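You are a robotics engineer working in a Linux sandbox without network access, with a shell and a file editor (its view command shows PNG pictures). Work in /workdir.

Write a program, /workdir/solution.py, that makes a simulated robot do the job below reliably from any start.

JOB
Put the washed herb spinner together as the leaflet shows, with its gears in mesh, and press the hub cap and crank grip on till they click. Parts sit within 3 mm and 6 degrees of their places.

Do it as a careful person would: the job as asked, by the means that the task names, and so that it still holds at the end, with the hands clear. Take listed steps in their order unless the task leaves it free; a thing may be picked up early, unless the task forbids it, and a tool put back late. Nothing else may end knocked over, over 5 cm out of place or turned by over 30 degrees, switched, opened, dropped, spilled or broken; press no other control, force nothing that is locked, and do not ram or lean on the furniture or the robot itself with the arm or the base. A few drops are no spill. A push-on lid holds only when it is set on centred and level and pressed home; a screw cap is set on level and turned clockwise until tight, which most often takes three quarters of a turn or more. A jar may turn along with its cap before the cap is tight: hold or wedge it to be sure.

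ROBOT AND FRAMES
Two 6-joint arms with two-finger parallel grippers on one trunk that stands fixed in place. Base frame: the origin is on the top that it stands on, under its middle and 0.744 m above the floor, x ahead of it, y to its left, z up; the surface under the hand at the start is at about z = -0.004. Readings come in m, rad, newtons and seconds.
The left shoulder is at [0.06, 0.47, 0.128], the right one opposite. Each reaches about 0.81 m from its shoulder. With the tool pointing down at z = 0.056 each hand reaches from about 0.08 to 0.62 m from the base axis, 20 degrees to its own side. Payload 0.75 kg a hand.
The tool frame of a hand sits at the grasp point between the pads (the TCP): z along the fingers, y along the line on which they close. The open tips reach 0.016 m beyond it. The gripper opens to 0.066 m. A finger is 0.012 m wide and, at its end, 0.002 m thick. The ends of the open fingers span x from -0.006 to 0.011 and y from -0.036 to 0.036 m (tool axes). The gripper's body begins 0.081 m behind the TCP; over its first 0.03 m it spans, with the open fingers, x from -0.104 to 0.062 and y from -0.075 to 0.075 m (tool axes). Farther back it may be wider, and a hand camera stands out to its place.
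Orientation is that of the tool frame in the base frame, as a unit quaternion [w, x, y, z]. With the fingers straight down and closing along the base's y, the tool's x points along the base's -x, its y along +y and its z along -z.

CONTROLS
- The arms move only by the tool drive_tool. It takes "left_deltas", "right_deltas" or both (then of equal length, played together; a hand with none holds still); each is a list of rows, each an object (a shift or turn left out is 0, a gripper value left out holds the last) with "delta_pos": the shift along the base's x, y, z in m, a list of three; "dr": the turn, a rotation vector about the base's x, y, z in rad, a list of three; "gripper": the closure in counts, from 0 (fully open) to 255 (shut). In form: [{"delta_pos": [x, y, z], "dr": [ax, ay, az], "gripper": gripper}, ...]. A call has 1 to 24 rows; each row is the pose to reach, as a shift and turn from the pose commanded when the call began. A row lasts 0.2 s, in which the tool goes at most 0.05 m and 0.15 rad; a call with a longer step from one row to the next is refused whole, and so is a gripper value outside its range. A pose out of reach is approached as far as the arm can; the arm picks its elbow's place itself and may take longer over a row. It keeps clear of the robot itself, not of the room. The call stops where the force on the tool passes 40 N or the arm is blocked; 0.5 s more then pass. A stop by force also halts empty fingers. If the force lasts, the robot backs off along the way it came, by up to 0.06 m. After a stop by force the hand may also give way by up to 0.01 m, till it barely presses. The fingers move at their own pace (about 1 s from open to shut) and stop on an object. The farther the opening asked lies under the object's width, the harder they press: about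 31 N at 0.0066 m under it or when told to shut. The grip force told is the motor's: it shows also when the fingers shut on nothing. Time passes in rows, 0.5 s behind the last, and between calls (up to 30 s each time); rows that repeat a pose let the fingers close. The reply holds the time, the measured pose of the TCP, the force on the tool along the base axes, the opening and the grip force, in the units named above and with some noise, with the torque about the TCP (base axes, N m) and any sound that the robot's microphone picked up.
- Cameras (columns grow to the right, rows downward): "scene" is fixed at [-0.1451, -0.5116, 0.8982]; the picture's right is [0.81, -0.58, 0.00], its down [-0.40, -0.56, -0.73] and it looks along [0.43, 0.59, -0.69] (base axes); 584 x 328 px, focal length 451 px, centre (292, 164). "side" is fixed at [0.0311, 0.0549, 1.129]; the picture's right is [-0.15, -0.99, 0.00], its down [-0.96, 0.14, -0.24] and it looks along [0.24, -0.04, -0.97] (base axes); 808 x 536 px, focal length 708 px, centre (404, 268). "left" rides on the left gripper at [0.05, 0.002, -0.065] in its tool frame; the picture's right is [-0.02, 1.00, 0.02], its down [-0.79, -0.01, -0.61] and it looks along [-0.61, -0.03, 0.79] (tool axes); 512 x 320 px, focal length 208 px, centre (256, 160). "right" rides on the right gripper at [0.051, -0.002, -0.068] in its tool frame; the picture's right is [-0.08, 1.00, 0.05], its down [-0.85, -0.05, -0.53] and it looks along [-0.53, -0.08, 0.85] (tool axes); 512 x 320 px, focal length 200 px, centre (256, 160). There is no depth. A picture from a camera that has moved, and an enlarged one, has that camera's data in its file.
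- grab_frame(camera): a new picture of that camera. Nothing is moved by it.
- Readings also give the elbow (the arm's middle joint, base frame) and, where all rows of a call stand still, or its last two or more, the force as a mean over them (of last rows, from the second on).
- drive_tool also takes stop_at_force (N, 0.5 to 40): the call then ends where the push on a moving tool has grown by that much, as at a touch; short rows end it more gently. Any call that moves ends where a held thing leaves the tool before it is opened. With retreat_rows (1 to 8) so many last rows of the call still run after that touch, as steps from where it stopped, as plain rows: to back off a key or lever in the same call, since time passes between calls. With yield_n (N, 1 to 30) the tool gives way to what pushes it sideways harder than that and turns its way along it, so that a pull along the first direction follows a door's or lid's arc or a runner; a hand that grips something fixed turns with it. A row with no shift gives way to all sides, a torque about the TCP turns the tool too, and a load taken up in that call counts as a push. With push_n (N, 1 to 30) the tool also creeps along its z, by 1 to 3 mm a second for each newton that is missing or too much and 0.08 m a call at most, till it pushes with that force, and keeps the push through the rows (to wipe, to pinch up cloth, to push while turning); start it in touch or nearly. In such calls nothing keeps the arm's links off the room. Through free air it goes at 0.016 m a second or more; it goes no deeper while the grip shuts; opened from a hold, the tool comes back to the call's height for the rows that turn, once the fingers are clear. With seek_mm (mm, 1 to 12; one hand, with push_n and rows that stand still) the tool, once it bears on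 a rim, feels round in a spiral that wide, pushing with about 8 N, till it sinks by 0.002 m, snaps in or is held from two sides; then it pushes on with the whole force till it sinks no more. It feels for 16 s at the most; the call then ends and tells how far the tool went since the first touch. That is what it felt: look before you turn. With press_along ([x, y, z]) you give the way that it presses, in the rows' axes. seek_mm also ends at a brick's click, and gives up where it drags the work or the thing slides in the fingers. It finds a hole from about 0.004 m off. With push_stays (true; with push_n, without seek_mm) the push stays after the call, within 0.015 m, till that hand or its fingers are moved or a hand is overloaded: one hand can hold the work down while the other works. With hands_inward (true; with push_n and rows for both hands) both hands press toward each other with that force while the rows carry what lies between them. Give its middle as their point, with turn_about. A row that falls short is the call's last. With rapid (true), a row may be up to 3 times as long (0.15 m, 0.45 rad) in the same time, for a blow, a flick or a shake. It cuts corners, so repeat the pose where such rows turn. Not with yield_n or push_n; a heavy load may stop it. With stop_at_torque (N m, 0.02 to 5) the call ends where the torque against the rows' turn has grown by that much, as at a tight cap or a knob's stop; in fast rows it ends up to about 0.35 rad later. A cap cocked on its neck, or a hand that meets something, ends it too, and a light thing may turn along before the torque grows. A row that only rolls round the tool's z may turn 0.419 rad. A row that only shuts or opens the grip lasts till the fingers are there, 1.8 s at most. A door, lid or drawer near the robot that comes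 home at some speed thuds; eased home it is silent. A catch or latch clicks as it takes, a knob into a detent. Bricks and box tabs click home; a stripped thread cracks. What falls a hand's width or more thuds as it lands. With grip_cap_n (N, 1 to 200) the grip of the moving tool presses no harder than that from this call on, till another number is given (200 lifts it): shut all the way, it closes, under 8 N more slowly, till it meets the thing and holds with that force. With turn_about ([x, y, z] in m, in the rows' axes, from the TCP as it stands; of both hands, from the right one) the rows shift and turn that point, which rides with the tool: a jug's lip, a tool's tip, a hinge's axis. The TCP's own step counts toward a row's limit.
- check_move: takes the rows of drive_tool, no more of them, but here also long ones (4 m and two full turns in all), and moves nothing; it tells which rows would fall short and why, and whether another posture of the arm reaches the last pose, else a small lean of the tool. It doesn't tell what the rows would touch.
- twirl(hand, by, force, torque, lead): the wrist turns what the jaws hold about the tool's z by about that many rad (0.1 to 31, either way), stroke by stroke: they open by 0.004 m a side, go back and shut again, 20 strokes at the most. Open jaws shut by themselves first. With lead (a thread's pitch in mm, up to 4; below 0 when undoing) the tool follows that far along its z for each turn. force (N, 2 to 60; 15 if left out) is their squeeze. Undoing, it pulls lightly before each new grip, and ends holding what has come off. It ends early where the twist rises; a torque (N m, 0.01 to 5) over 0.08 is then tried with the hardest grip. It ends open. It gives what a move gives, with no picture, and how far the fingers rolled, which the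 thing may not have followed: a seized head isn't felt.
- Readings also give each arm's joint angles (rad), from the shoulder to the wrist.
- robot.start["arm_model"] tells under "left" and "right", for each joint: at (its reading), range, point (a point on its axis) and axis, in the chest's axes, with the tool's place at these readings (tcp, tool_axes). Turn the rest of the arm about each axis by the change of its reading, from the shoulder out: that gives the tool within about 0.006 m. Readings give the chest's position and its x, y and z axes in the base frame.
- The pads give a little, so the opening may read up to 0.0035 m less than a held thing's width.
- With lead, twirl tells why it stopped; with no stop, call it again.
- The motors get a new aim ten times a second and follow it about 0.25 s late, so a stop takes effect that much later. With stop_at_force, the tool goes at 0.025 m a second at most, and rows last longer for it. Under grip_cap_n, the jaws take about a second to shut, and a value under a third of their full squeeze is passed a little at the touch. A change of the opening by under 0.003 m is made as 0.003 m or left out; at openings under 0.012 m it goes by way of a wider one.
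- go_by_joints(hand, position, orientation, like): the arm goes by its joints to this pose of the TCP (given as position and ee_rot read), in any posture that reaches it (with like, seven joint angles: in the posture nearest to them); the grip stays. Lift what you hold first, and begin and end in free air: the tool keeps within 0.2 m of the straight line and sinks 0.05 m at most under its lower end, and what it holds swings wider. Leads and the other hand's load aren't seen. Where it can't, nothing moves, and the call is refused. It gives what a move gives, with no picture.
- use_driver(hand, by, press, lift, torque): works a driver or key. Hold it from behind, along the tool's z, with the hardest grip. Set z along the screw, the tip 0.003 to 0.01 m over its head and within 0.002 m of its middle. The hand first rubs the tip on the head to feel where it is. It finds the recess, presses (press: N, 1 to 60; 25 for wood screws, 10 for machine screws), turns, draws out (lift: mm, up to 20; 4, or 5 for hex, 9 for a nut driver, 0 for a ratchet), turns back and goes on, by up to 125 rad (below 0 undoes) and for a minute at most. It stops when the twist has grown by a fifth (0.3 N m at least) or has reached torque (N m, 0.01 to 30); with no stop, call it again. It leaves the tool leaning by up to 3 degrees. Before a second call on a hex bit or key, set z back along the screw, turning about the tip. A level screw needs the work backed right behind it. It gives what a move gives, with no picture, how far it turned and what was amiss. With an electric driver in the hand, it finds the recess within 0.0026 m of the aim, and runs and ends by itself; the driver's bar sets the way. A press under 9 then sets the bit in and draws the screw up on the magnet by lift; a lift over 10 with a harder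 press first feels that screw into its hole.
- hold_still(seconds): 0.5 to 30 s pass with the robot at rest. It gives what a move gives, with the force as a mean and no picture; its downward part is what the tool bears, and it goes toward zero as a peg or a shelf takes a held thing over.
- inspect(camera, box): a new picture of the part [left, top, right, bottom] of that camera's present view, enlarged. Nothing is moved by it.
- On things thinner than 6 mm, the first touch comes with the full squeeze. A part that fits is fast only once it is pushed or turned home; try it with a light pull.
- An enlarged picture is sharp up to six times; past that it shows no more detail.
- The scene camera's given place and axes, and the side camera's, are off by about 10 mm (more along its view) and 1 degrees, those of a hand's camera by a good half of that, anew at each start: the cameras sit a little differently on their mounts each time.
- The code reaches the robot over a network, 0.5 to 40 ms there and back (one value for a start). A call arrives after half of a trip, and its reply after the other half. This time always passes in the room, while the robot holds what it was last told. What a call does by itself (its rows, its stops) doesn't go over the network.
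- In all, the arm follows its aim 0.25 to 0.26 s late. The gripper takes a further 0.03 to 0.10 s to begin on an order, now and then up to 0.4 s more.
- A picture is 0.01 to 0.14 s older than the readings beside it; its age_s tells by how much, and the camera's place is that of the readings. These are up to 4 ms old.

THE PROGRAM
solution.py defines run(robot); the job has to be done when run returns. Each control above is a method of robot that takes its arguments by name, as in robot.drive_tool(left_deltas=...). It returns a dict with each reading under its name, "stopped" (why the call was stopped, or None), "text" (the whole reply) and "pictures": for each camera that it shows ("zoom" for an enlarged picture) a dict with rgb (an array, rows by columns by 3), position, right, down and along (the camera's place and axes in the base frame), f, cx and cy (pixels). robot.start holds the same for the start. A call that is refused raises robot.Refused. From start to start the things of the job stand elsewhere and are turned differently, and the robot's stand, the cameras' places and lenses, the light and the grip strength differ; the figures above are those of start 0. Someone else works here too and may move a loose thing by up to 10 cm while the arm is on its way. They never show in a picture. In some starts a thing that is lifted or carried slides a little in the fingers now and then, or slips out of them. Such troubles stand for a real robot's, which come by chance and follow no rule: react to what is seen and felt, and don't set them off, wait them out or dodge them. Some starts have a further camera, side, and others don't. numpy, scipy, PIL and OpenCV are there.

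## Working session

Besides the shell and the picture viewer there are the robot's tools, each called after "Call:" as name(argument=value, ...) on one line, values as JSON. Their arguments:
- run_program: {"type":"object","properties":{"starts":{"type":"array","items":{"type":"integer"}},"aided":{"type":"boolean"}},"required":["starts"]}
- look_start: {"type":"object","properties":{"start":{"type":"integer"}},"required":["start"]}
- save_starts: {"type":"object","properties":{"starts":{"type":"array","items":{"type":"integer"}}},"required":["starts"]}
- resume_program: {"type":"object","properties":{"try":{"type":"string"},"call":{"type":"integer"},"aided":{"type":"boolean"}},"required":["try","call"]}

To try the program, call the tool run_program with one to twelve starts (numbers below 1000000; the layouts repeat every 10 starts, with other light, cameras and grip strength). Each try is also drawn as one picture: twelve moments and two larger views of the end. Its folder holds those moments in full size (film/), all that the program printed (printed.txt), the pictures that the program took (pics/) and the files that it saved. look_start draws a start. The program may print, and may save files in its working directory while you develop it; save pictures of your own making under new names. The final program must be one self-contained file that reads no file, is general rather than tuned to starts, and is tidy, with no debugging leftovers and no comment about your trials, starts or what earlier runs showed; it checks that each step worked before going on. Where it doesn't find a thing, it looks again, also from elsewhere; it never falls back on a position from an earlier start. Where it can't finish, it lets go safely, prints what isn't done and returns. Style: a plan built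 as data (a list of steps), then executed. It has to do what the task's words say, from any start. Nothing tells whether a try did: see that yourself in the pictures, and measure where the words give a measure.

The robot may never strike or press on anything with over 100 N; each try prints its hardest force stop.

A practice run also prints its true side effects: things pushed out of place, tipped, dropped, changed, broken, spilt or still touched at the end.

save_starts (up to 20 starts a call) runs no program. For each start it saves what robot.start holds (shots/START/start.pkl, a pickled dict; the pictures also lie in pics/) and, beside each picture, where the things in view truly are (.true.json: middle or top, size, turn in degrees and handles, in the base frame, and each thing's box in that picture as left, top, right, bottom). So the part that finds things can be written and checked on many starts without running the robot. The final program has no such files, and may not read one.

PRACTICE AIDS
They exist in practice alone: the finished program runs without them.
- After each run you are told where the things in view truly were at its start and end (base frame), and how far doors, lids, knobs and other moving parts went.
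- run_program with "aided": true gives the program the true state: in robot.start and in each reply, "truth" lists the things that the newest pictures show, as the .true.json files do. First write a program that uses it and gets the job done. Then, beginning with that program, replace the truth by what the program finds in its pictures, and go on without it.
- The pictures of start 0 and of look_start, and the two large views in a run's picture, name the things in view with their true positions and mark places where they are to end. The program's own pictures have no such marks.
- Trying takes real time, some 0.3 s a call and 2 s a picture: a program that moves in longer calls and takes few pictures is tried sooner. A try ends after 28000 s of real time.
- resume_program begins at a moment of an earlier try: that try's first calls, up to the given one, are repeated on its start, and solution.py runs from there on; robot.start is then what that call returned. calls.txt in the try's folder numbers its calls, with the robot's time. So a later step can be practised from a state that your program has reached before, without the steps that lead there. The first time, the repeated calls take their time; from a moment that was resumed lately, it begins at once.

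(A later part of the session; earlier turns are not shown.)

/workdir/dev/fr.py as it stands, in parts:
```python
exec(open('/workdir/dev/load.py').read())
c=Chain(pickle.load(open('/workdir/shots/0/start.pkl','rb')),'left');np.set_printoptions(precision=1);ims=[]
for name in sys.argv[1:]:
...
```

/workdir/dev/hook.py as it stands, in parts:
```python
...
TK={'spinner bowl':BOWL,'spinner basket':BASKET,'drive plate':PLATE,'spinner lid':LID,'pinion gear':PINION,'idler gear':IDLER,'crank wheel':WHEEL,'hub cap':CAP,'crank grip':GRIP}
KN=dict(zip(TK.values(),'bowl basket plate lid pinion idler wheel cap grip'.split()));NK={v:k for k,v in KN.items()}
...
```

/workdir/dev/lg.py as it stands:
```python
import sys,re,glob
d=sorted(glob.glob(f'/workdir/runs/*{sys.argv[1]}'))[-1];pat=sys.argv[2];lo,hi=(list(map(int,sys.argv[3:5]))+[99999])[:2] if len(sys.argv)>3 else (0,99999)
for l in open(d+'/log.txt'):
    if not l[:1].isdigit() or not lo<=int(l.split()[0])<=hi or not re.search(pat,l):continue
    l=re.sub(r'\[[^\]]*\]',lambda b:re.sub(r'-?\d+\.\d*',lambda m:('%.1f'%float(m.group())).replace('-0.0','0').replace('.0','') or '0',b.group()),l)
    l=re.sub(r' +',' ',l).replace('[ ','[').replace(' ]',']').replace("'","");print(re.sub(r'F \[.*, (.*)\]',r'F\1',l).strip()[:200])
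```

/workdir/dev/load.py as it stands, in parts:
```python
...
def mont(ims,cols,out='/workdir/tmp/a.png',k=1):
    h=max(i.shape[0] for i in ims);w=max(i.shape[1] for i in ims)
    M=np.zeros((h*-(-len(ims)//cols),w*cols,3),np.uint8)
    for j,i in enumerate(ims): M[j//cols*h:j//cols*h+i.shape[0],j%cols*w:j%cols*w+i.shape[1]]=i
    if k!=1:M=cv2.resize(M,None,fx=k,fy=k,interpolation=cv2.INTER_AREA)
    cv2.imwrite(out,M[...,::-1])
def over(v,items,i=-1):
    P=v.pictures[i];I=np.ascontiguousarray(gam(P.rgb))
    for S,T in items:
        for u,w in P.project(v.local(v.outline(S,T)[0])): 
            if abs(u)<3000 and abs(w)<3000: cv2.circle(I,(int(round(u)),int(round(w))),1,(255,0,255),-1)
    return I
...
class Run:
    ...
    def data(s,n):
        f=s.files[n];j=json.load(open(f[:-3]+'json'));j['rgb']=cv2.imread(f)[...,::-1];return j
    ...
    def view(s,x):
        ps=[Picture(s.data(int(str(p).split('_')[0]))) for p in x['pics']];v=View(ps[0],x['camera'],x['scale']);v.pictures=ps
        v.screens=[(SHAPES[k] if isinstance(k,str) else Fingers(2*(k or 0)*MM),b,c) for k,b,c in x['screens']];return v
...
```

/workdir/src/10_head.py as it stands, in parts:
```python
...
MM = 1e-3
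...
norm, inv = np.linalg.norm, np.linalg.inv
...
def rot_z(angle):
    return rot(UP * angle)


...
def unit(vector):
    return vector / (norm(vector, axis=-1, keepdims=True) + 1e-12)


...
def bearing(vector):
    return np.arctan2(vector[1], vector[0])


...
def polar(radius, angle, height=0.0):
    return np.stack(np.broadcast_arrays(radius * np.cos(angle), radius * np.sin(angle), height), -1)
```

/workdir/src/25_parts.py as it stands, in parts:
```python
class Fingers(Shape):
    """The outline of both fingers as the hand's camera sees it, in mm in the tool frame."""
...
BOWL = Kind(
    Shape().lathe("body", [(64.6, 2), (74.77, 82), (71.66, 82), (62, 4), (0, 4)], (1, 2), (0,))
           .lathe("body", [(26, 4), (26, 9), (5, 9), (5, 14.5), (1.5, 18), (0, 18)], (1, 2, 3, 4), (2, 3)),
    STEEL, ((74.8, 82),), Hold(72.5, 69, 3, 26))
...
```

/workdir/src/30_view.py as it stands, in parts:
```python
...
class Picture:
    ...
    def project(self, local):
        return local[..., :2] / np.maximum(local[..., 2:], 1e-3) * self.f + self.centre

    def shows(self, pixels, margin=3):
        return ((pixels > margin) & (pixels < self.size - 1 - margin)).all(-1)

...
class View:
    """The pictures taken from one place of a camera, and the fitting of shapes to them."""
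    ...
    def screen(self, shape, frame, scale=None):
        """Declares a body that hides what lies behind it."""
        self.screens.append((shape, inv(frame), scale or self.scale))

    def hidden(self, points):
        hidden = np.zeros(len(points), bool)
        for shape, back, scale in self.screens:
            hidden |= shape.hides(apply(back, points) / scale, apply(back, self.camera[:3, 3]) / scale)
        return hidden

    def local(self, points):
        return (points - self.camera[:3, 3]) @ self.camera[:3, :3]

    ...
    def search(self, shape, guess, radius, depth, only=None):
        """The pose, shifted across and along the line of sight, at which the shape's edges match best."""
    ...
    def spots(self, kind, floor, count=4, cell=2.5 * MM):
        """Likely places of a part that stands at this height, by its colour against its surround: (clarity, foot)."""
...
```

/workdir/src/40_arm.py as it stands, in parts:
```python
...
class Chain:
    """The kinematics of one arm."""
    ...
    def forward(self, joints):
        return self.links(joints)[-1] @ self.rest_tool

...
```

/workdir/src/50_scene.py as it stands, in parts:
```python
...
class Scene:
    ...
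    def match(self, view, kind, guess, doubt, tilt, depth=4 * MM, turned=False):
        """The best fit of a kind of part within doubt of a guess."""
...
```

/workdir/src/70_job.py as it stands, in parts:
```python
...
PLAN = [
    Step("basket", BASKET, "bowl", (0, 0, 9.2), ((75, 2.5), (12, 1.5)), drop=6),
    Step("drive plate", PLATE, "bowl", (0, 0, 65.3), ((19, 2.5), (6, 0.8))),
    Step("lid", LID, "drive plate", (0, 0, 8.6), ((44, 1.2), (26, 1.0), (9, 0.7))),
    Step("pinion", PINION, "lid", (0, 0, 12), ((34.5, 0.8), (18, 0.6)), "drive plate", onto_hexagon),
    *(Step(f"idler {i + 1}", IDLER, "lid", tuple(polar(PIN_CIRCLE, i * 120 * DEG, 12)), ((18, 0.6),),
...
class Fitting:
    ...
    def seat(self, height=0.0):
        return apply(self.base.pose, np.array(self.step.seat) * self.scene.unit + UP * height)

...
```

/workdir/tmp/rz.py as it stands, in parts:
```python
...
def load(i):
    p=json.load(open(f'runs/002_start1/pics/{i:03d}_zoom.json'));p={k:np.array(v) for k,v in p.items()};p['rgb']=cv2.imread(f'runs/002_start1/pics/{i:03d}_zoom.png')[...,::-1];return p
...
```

```bash
cd /workdir && python -c "
D=[(-34,-78,72),(-176,-59,-135),(-121,-94,-111),(-37,-22,-137),(-145,-151,-137),(141,-72,-168),(-17,-88,-134),(-118,150,-133),(-42,-61,-134),(-56,-55,13)]
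print([round((w-b+12*(p-b)/42)%(360/42),1) for p,b,w in D])"; for a in "40 495 512" "40 691 708" "41 440 457" "43 536 553" "47 488 505" "49 590 607" "40 822 846" "46 772 796" "47 252 276" "48 376 400" "43 424 440"; do set -- $a; python dev/lg.py 018_start$1 'ERR|WRIG' $2 $3 | sed 's/^[0-9]* //; s/ERR //; s/tilt //; s/turn //' | tr '\n' '|' | sed 's/|[a-z][a-z 0-9]* \[/|[/g' ; echo; done
```

```text
[8.3, 2.0, 1.0, 0.7, 7.1, 7.7, 8.6, 0.4, 1.0, 7.7]
idler 1 [-0.1 -0.1 19.9] [0 0.1] -0.28 up 0.86|[0 -0.4 13.8] [-0.3 -0.3] -0.25 up 0.78|[0.3 -0.9 12.8] [-2.9 -3.6] -2.1 up 6.52|WRIGGLE|[-0.2 0.3 6] [-3.5 -4.2] -2.38 up -0.42|[-0.2 0.3 4.6] [-3.6 -4.5] -2.32 up 4.38|
idler 3 [-0.4 0.4 19.5] [-0.6 -0.3] -1.26 up -0.02|[0.1 0.2 13.3] [-1.1 -0.8] -1.54 up 0.66|[0 -0.1 12.6] [-1.7 -1.7] -0.68 up 7.29|WRIGGLE|[0.1 0.4 6.4] [-2.1 -2.5] 1.77 up 0.68|
idler 1 [0 0.1 23.4] [-0.1 0.1] -0.08 up -0.59|[-0.1 0.4 19.3] [-0.3 -0.1] -0.14 up -0.66|[-0.5 0 14.2] [-0.5 -0.5] -0.23 up 1.9|[-0.7 -0.5 12.8] [-0.7 -0.7] -0.31 up 7.42|WRIGGLE|[0.1 0.3 5.8] [-0.9 -1.3] -0.87 up -0.07|[0.1 0.3 1.4] [-1.3 -1.9] -0.51 up 1.22|
idler 1 [0 0.2 20.2] [-0.2 0] 0.17 up 0.01|[0.1 0.5 13.5] [-1.1 -0.3] -1.09 up 0.34|[0.7 0 12.2] [-2.6 -2.5] -2.15 up 5.59|WRIGGLE|[-0.2 -0.4 7.6] [-3.1 -3.2] -2.48 up 1.21|[-0.4 0 2.2] [-3.4 -3.7] -2.66 up 2.0|
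idler 2 [-1.5 -0.1 20.6] [-0.8 -0.4] -0.06 up -0.9|[-0.2 -0.5 21.7] [-0.2 -0.4] 0.19 up 0.88|[1.1 0.4 14] [-0.9 -1.3] -0.12 up -0.45|[1 0.4 13.8] [-1.6 -2.9] -0.83 up 6.11|WRIGGLE|[0.3 -0.4 8.2] [-1.8 -3.3] -1.59 up 0.99|[-0.2 -0.6 2.3] [-2.2 -4] -2.25 up 0.29|
idler 3 [-0.2 -0.6 20] [0.1 0.8] 0.19 up 0.08|[-0.3 -0.6 12.8] [-0.3 0.1] 0.09 up -0.06|[-0.6 -0.2 12.2] [-1.3 -2.1] 1.46 up 6.04|WRIGGLE|[0.1 0.3 6.2] [-1.8 -2.6] 1.59 up 0.6|[-0.1 0.2 1.9] [-2.1 -2.8] 1.42 up 1.85|
hub cap [0.1 -2 15.5] [-0.6 -0.8] 0.0 up -2.1|[1.1 0.4 12.4] [-0.6 -0.4] 0.0 up 1.26|[0.5 -0.4 10.4] [-0.9 -0.7] 0.0 up -0.95|[0.6 0.6 7.8] [-0.9 -0.7] 0.0 up 4.81|WRIGGLE|[0.1 0.9 6.7] [-1.3 -0.9] 0.0 up 3.64|[0 0.1 1.4] [-2.3 -2.4] 0.0 up 1.32|
hub cap [-0.2 0.1 14.6] [-0.3 0.2] 0.0 up -0.66|[0.9 -0.5 10.6] [-0.5 -0.5] 0.0 up -0.09|[-0.1 -0.6 10.6] [-0.6 -0.3] 0.0 up -0.01|[-0.5 0.4 7.5] [-0.9 -0.6] 0.0 up 4.07|WRIGGLE|[-0.8 0.1 3.4] [-0.9 -1.1] 0.0 up -0.23|[-0.8 0 1.6] [-1 -1.2] 0.0 up 1.68|
lid [0.4 0.8 11] [-1 -1] 0.0 up -0.15|[-0.9 -0.5 11.2] [-1 -1.5] 0.0 up 0.13|[0.8 0.3 10.3] [-0.9 -1.1] 0.0 up -0.91|[0.9 -0.4 5.7] [-0.7 -1.8] 0.0 up 1.9|[-0.1 -1.2 3.8] [0.4 -2.7] 0.0 up 4.22|WRIGGLE|[0.1 -0.8 0.9] [0.1 -0.3] 0.0 up 2.79|[0.3 -0.8 0.8] [0.2 -0.2] 0.0 up 2.51|[0.4 -0.8 0.5] [0.3 0] 0.0 up 4.32|
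lid [0.9 0.5 2.9] [-1.9 -0.4] 0.0 up 1.71|[1.6 1.1 2.3] [-1.7 0] 0.0 up 3.41|[1 0.7 2.4] [-1.5 0.1] 0.0 up 6.04|WRIGGLE|[4.4 -0.9 0.7] [-0.3 0] 0.0 up 5.18|[4.4 -0.8 0.5] [-0.3 -0.1] 0.0 up 2.2|
pinion [0.4 -0.1 20.3] [-0.9 -0.9] 0.22 up 2.04|[0.8 -0.1 15] [-1.4 -1.3] 0.22 up 1.53|[0.9 -0.1 14.8] [-2.4 -2.3] 0.11 up 8.73|WRIGGLE|[0.2 -0.5 5.5] [-2.6 -3.2] 0.85 up -0.64|
```

Call:
save_starts(starts=[1000,1001,1002,1003,1004,1005,1006,1007,1008,1009,1010,1011,1012,1013,1014,1015,1016,1017,1018,44])

```text
shots/1000: start.pkl, pics/000_scene.true.json, pics/000_right.true.json, pics/000_left.true.json, pics/000_side.true.json
shots/1001: start.pkl, pics/000_scene.true.json, pics/000_right.true.json, pics/000_left.true.json, pics/000_side.true.json
shots/1002: start.pkl, pics/000_scene.true.json, pics/000_right.true.json, pics/000_left.true.json, pics/000_side.true.json
shots/1003: start.pkl, pics/000_scene.true.json, pics/000_right.true.json, pics/000_left.true.json, pics/000_side.true.json
shots/1004: start.pkl, pics/000_scene.true.json, pics/000_right.true.json, pics/000_left.true.json, pics/000_side.true.json
shots/1005: start.pkl, pics/000_scene.true.json, pics/000_right.true.json, pics/000_left.true.json, pics/000_side.true.json
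shots/1006: start.pkl, pics/000_scene.true.json, pics/000_right.true.json, pics/000_left.true.json, pics/000_side.true.json
shots/1007: start.pkl, pics/000_scene.true.json, pics/000_right.true.json, pics/000_left.true.json, pics/000_side.true.json
shots/1008: start.pkl, pics/000_scene.true.json, pics/000_right.true.json, pics/000_left.true.json, pics/000_side.true.json
shots/1009: start.pkl, pics/000_scene.true.json, pics/000_right.true.json, pics/000_left.true.json, pics/000_side.true.json
shots/1010: start.pkl, pics/000_scene.true.json, pics/000_right.true.json, pics/000_left.true.json, pics/000_side.true.json
shots/1011: start.pkl, pics/000_scene.true.json, pics/000_right.true.json, pics/000_left.true.json, pics/000_side.true.json
shots/1012: start.pkl, pics/000_scene.true.json, pics/000_right.true.json, pics/000_left.true.json, pics/000_side.true.json
shots/1013: start.pkl, pics/000_scene.true.json, pics/000_right.true.json, pics/000_left.true.json, pics/000_side.true.json
shots/1014: start.pkl, pics/000_scene.true.json, pics/000_right.true.json, pics/000_left.true.json, pics/000_side.true.json
shots/1015: start.pkl, pics/000_scene.true.json, pics/000_right.true.json, pics/000_left.true.json, pics/000_side.true.json
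shots/1016: start.pkl, pics/000_scene.true.json, pics/000_right.true.json, pics/000_left.true.json, pics/000_side.true.json
shots/1017: start.pkl, pics/000_scene.true.json, pics/000_right.true.json, pics/000_left.true.json, pics/000_side.true.json
shots/1018: start.pkl, pics/000_scene.true.json, pics/000_right.true.json, pics/000_left.true.json, pics/000_side.true.json
shots/44: start.pkl, pics/000_scene.true.json, pics/000_right.true.json, pics/000_left.true.json, pics/000_side.true.json
```

```bash
cd /workdir && cat > dev/bias.py <<'EOF'
exec(open('/workdir/dev/load.py').read())
import re
out={}
for pat in sys.argv[1:]:
  for d in sorted(glob.glob(f'/workdir/runs/{pat}_*')):
    R=Run(os.path.basename(d));V=[v for v in R.views if v['tag']=='see']
    for l in open(d+'/log.txt'):
        m=re.match(r'(\d+) +(ERR|CHECK) (.*?) \[([^\]]*)\]',l)
        if not m: continue
        n,tag,name,o=int(m[1]),m[2],m[3],np.array(m[4].split(),float);st=next(s for s in PLAN if s.part==name)
        if o[2]>(9 if 'idler' in name or 'grip' in name or 'pinion' in name else 5) or norm(o[:2])>2.5: continue
        bk={'bowl':'bowl','drive plate':'plate','lid':'lid','crank wheel':'wheel'}[st.base]
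        b=[v for v in V if v['n']<=n and v['items'][0][0]==bk][-1]
        w=b['items'][0][1][:3,:3]@np.r_[o[:2],0];h=bearing(b['camera'][:3,2])
        rad=o[:2]@unit(np.array(st.seat[:2]));tan=o[:2]@unit(np.array([-st.seat[1],st.seat[0]]))
        out.setdefault((tag,name),[]).append(np.r_[(rot_z(-h)@w)[:2],rad,tan])
for k,v in sorted(out.items()): print(k,len(v),'ahead,left,rad,tan',np.mean(v,0),np.std(v,0))
EOF
python dev/bias.py 017 018
cat > tmp/tone.py <<'EOF'
exec(open('/workdir/dev/load.py').read())
from dataclasses import replace
res={}
alt={'bowl':[(-1.6,1.1,.5),(-2,1.5,.5)],'plate':[(-.5,.8,.7)],'cap':[(-.5,.8,.7)],'pinion':[(.6,-1.2,0),(.8,-1.5,0)],'idler':[(0,1.3,-1.2)],'basket':[(-1.3,1.6,-.3)]}
for d in sorted(glob.glob('/workdir/shots/*')):
    st=pickle.load(open(d+'/start.pkl','rb'));P=Picture(st['pictures']['left']);T=json.load(open(d+'/pics/000_left.true.json'));T=T if isinstance(T,list) else T['things']
    v=View(P,P.camera,1.0);c=Chain(st,'left');v.screen(Fingers(0.066),c.forward(np.array(st['left_joint angles'])[Chain.JOINTS]),MM)
    for kind in KN:
        ts=[t for t in T if TK.get(t['name']) is kind];ok=[]
        for t in ts:
            p=np.r_[t['centre'][:2],0];ring=p+polar((kind.radius+(0 if kind.large else 25))*MM,np.arange(12)*np.pi/6,kind.rims[0][1]*MM)
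            if (P.shows(P.project(v.local(ring)),10)&~v.hidden(ring)).all() and norm((p-P.camera[:3,3])[:2])<0.33: ok.append(p)
        if not ok: continue
        for tone in [kind.tone]+alt.get(KN[kind],[]):
            S=v.spots(replace(kind,tone=tone),0.0,count=8)
            for p in ok:
                near=[(c_,i) for i,(c_,q) in enumerate(S) if norm(q-p)<0.045];res.setdefault((KN[kind],tone),[]).append(max(near+[(0,9)]))
for k,v in sorted(res.items()): v=np.array(v);print(k,len(v),np.sort(v[:,0])[:5],np.median(v[:,0]).round(2),'rank',v[:,1].max())
EOF
python tmp/tone.py
```

```text
('CHECK', 'basket') 12 ahead,left,rad,tan [ 0.04 -0.09  0.    0.  ] [0.21 0.56 0.   0.  ]
('CHECK', 'crank grip') 8 ahead,left,rad,tan [ 0.36  0.35 -0.28  0.21] [0.59 0.64 0.57 0.75]
('CHECK', 'crank wheel') 10 ahead,left,rad,tan [0.26 0.02 0.   0.  ] [0.56 0.34 0.   0.  ]
('CHECK', 'drive plate') 12 ahead,left,rad,tan [0.27 0.16 0.   0.  ] [0.6  0.48 0.   0.  ]
('CHECK', 'hub cap') 10 ahead,left,rad,tan [-0.02 -0.2   0.    0.  ] [0.26 0.32 0.   0.  ]
('CHECK', 'idler 1') 10 ahead,left,rad,tan [ 0.18 -0.06  0.07 -0.34] [0.29 0.31 0.23 0.22]
('CHECK', 'idler 2') 10 ahead,left,rad,tan [ 0.23  0.09 -0.09 -0.04] [0.26 0.3  0.29 0.36]
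('CHECK', 'idler 3') 10 ahead,left,rad,tan [-0.13  0.02 -0.13 -0.08] [0.62 0.7  0.26 0.9 ]
('CHECK', 'lid') 12 ahead,left,rad,tan [ 0.35 -0.23  0.    0.  ] [0.43 0.26 0.   0.  ]
('CHECK', 'pinion') 10 ahead,left,rad,tan [0.11 0.12 0.   0.  ] [0.39 0.23 0.   0.  ]
('ERR', 'basket') 2 ahead,left,rad,tan [0.01 0.22 0.   0.  ] [0.24 0.37 0.   0.  ]
('ERR', 'crank grip') 27 ahead,left,rad,tan [-0.44  0.19 -0.06 -0.26] [0.76 0.43 0.26 0.92]
('ERR', 'crank wheel') 26 ahead,left,rad,tan [-0.19  0.21  0.    0.  ] [0.67 0.47 0.   0.  ]
('ERR', 'drive plate') 29 ahead,left,rad,tan [ 0.85 -0.08  0.    0.  ] [0.93 0.35 0.   0.  ]
('ERR', 'hub cap') 36 ahead,left,rad,tan [0.21 0.05 0.   0.  ] [0.38 0.37 0.   0.  ]
('ERR', 'idler 1') 29 ahead,left,rad,tan [-0.07 -0.05 -0.08 -0.02] [0.27 0.12 0.17 0.25]
('ERR', 'idler 2') 28 ahead,left,rad,tan [ 0.11  0.09 -0.22 -0.07] [0.33 0.19 0.2  0.28]
('ERR', 'idler 3') 30 ahead,left,rad,tan [-0.24  0.11 -0.24 -0.09] [0.32 0.28 0.18 0.39]
('ERR', 'lid') 37 ahead,left,rad,tan [ 0.41 -0.11  0.    0.  ] [0.53 0.66 0.   0.  ]
('ERR', 'pinion') 22 ahead,left,rad,tan [-0.07 -0.    0.    0.  ] [0.42 0.38 0.   0.  ]
('basket', (-1.3, 1.6, -0.3)) 10 [0.   1.03 1.04 1.08 1.08] 1.09 rank 9.0
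('basket', (-1, 1, 0)) 10 [0.   0.89 0.96 0.98 0.99] 0.99 rank 9.0
('grip', (-0.5, -0.3, 0)) 7 [0.98 1.   1.02 1.04 1.07] 1.04 rank 0.0
('idler', (0, 1, -1)) 11 [0.59 0.71 0.89 0.95 0.99] 1.05 rank 1.0
('idler', (0, 1.3, -1.2)) 11 [0.74 0.86 1.02 1.06 1.09] 1.14 rank 1.0
('pinion', (0.6, -1.2, 0)) 9 [0.   0.   1.11 1.11 1.12] 1.12 rank 9.0
('pinion', (0.8, -1.5, 0)) 9 [0.   0.   1.14 1.15 1.15] 1.15 rank 9.0
('pinion', (1, -1, 0)) 9 [0.   0.99 1.02 1.03 1.05] 1.05 rank 9.0
('plate', (-0.5, 0.8, 0.7)) 21 [0.95 1.04 1.13 1.16 1.16] 1.21 rank 0.0
('plate', (0, 0, 1)) 21 [0.94 0.95 1.13 1.14 1.15] 1.19 rank 0.0
('wheel', (-1, 1, 0)) 1 [1.05] 1.05 rank 0.0
```

```bash
cd /workdir && cat > tmp/tone2.py <<'EOF'
exec(open('/workdir/dev/load.py').read())
from dataclasses import replace
res={}
alt={'bowl':[(-1.6,1.1,.5),(-2,1.4,.6),(-2.6,1.6,1)],'plate':[(-.5,.8,.7)],'lid':[(-.5,.8,.7)],'cap':[(-.5,.8,.7),(-.5,.5,1.2)],'pinion':[(.8,-1.3,0)],'idler':[(0,1.3,-1.2),(.2,1.3,-1.2)],'basket':[(-1.3,1.6,-.3)]}
for d in sorted(glob.glob('/workdir/runs/01[78]_*')):
    R=Run(os.path.basename(d));done=[]
    if d.endswith('44'):
        P=Picture(R.data(10));v=View(P,P.camera,1.0)
        print([[(round(c,2),(q[:2]*1e3).round()) for c,q in v.spots(replace(BOWL,tone=t),0.0,2)] for t in [BOWL.tone]+alt['bowl']]);continue
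    sc={int(l.split()[0]):float(l.split()[4]) for l in open(d+'/log.txt') if ' spot ' in l}
    for x in R.views:
        if x['tag']!='spot' or sc.get(x['n'],0)<0.45 or x['n']>75: continue
        k,T=x['items'][0];kind=NK[k];v=R.view(x)
        for tone in [kind.tone]+alt.get(k,[]):
            S=v.spots(replace(kind,tone=tone),T[2,3],count=8)
            near=[(c_,i) for i,(c_,q) in enumerate(S) if norm(q-T[:3,3])<0.015];res.setdefault((k,tone),[]).append(max(near+[(0,9)]))
for k,v in sorted(res.items()): v=np.array(v);print(k,len(v),np.sort(v[:,0])[:4],np.median(v[:,0]).round(2),'rank',v[:,1].max())
ims=[]
for d in sorted(glob.glob('/workdir/shots/*')): ims.append(cv2.resize(cv2.imread(d+'/pics/000_left.png')[...,::-1],(128,80),interpolation=cv2.INTER_AREA))
mont(ims,8)
EOF
python tmp/tone2.py
```

```text
[[(0.4, array([ 313., -102.])), (0.36, array([ 415., -112.]))], [(0.51, array([418., 183.])), (0.44, array([313., -97.]))], [(0.54, array([420., 183.])), (0.49, array([ 415., -107.]))], [(0.55, array([420., 183.])), (0.54, array([ 415., -107.]))]]
('basket', (-1.3, 1.6, -0.3)) 12 [0.63 0.63 0.66 0.78] 0.93 rank 2.0
('basket', (-1, 1, 0)) 12 [0.61 0.61 0.64 0.71] 0.89 rank 1.0
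('bowl', (-2.6, 1.6, 1)) 13 [0.81 0.92 0.93 1.  ] 1.06 rank 0.0
('bowl', (-2, 1.4, 0.6)) 13 [0.78 0.85 0.89 0.93] 1.02 rank 0.0
('bowl', (-1.6, 1.1, 0.5)) 13 [0.74 0.81 0.86 0.89] 0.97 rank 0.0
('bowl', (-1, 0, 1)) 13 [0.73 0.79 0.83 0.86] 0.88 rank 0.0
('cap', (-0.5, 0.5, 1.2)) 11 [0.69 0.8  1.01 1.05] 1.17 rank 2.0
('cap', (-0.5, 0.8, 0.7)) 11 [0.66 0.78 0.96 1.  ] 1.13 rank 1.0
('cap', (0, 0, 1)) 11 [0.64 0.76 0.94 1.02] 1.11 rank 1.0
('grip', (-0.5, -0.3, 0)) 11 [1.03 1.05 1.05 1.06] 1.07 rank 0.0
('idler', (0, 1, -1)) 36 [0.7  0.78 0.79 0.8 ] 1.15 rank 3.0
('idler', (0, 1.3, -1.2)) 36 [0.76 0.79 0.8  0.95] 1.19 rank 2.0
('idler', (0.2, 1.3, -1.2)) 36 [0.76 0.79 0.79 1.  ] 1.2 rank 2.0
('lid', (-0.5, 0.8, 0.7)) 11 [0.66 0.78 0.81 0.83] 0.86 rank 0.0
('lid', (0, 0, 1)) 11 [0.64 0.78 0.79 0.81] 0.84 rank 0.0
('pinion', (0.8, -1.3, 0)) 12 [0.68 0.97 0.99 0.99] 1.11 rank 2.0
('pinion', (1, -1, 0)) 12 [0.65 0.84 0.9  0.95] 0.98 rank 0.0
('plate', (-0.5, 0.8, 0.7)) 12 [0.61 0.68 0.76 1.13] 1.18 rank 1.0
('plate', (0, 0, 1)) 12 [0.6  0.67 0.75 1.11] 1.16 rank 1.0
('wheel', (-1, 1, 0)) 11 [0.87 0.99 1.07 1.09] 1.11 rank 0.0
```

View /workdir/tmp/a.png

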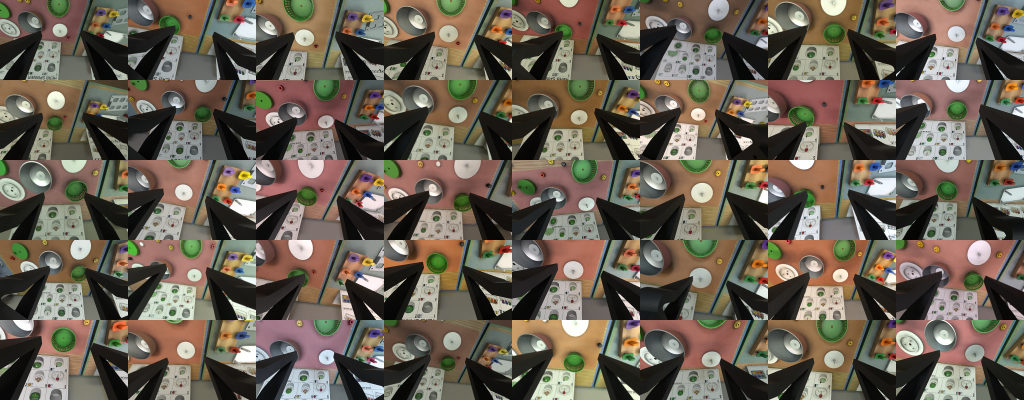

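```bash
cd /workdir && cat > dev/marks.py <<'EOF'
import sys,glob,re,numpy as np
out={}
for pat in sys.argv[1:]:
  for d in sorted(glob.glob(f'/workdir/runs/{pat}_*')):
    L=[l for l in open(d+'/log.txt')];cur=None
    for i,l in enumerate(L):
        if ' PICK ' in l: cur=re.search(r'PICK (.*?) (left|right)',l)[1]
        if ' PEEK' in l or ' CHECK' in l:
            for k in L[i-3:i+3]:
                m=re.match(r"\d+ +see (.*?) (0\.\d+) (\d+) (\{.*\})?",k)
                if m:
                    s=eval(m[4] or '{}');s.pop('shaft',0)
                    out.setdefault(('P' if 'PEEK' in l else 'C',cur[:5]+cur[-1],m[1][-6:] if m[1]!=cur else '*'),[]).append((float(m[2]),int(m[3]),max(s.values(),default=np.nan)))
for k,v in out.items():
    v=np.array(v);print(*k,len(v),'sc',v[:,0].min(),np.median(v[:,0]).round(2),'n',int(v[:,1].min()),int(np.median(v[:,1])),'' if np.isnan(v[:,2]).all() else f'mark {np.sort(v[:,2])[:3]} {np.nanmedian(v[:,2]):.2f}')
EOF
python dev/marks.py 017 018
```

```text
P basket * 24 sc 0.52 0.64 n 119 187 
P basket bowl 12 sc 0.46 0.66 n 191 239 
C basket bowl 12 sc 0.78 0.82 n 117 173 
C basket * 12 sc 0.71 0.78 n 225 299 
P drivee * 24 sc 0.54 0.62 n 172 196 mark [0.36 0.37 0.4 ] 0.46
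P drivee bowl 12 sc 0.65 0.72 n 61 186 
C drivee bowl 12 sc 0.74 0.82 n 110 140 
C drivee * 12 sc 0.55 0.6 n 221 241 mark [0.37 0.43 0.46] 0.49
P lidd * 24 sc 0.55 0.64 n 170 268 mark [0.18 0.19 0.57] 0.67
P lidd  plate 12 sc 0.55 0.66 n 159 180 mark [0.51 0.58 0.6 ] 0.70
C lidd  plate 12 sc 0.45 0.58 n 83 106 mark [0.35 0.46 0.46] 0.52
C lidd * 12 sc 0.66 0.7 n 363 480 mark [0.4  0.43 0.44] 0.46
P pinion * 11 sc 0.75 0.81 n 35 42 mark [0.46 0.51 0.54] 0.61
P pinion lid 11 sc 0.65 0.69 n 298 345 mark [0.44 0.45 0.46] 0.47
P pinion  plate 11 sc 0.61 0.66 n 124 126 mark [0.58 0.59 0.59] 0.64
C pinion lid 10 sc 0.68 0.74 n 353 447 mark [0.44 0.46 0.47] 0.50
C pinion * 10 sc 0.72 0.76 n 65 68 mark [0.66 0.66 0.72] 0.74
P idler1 * 11 sc 0.5 0.59 n 108 115 mark [0.38 0.41 0.41] 0.43
P idler1 lid 11 sc 0.69 0.73 n 227 285 mark [0.43 0.47 0.48] 0.49
P idler1 pinion 11 sc 0.79 0.81 n 65 65 mark [0.67 0.69 0.7 ] 0.74
C idler1 lid 10 sc 0.68 0.74 n 341 414 mark [0.33 0.4  0.4 ] 0.47
C idler1 * 10 sc 0.71 0.74 n 179 179 mark [0.38 0.41 0.41] 0.42
P idler2 * 10 sc 0.5 0.57 n 111 117 mark [0.4  0.4  0.41] 0.41
P idler2 lid 10 sc 0.62 0.72 n 227 320 mark [0.42 0.48 0.48] 0.53
P idler2 pinion 10 sc 0.78 0.8 n 65 66 mark [0.66 0.69 0.7 ] 0.76
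C idler2 lid 10 sc 0.66 0.7 n 426 449 mark [0.24 0.31 0.42] 0.48
C idler2 * 10 sc 0.69 0.76 n 178 179 mark [0.4  0.4  0.42] 0.42
P idler3 * 11 sc 0.49 0.57 n 112 116 mark [0.38 0.39 0.41] 0.42
P idler3 lid 11 sc 0.65 0.72 n 235 287 mark [0.32 0.35 0.39] 0.42
P idler3 pinion 11 sc 0.78 0.82 n 65 65 mark [0.63 0.69 0.72] 0.76
C idler3 lid 10 sc 0.7 0.74 n 309 430 mark [0.26 0.3  0.35] 0.45
C idler3 * 10 sc 0.7 0.75 n 178 179 mark [0.4  0.4  0.41] 0.42
P crankl * 26 sc 0.56 0.66 n 75 95 mark [0.06 0.07 0.08] 0.47
P crankl lid 14 sc 0.25 0.68 n 166 227 mark [0.02 0.06 0.11] 0.34
C crankl lid 10 sc 0.52 0.68 n 70 133 
C crankl * 10 sc 0.57 0.64 n 152 200 mark [0.08 0.18 0.2 ] 0.52
P hub cp * 22 sc 0.74 0.76 n 119 125 
P hub cp  wheel 11 sc 0.54 0.6 n 141 162 mark [0.04 0.08 0.16] 0.44
C hub cp  wheel 10 sc 0.62 0.66 n 147 193 mark [0.05 0.09 0.18] 0.52
C hub cp * 10 sc 0.72 0.76 n 152 153 
P crankp * 20 sc 0.64 0.68 n 127 131 
P crankp  wheel 10 sc 0.59 0.64 n 114 198 mark [0.06 0.13 0.23] 0.42
C crankp  wheel 8 sc 0.54 0.65 n 122 231 
C crankp * 8 sc 0.6 0.62 n 153 154 
```

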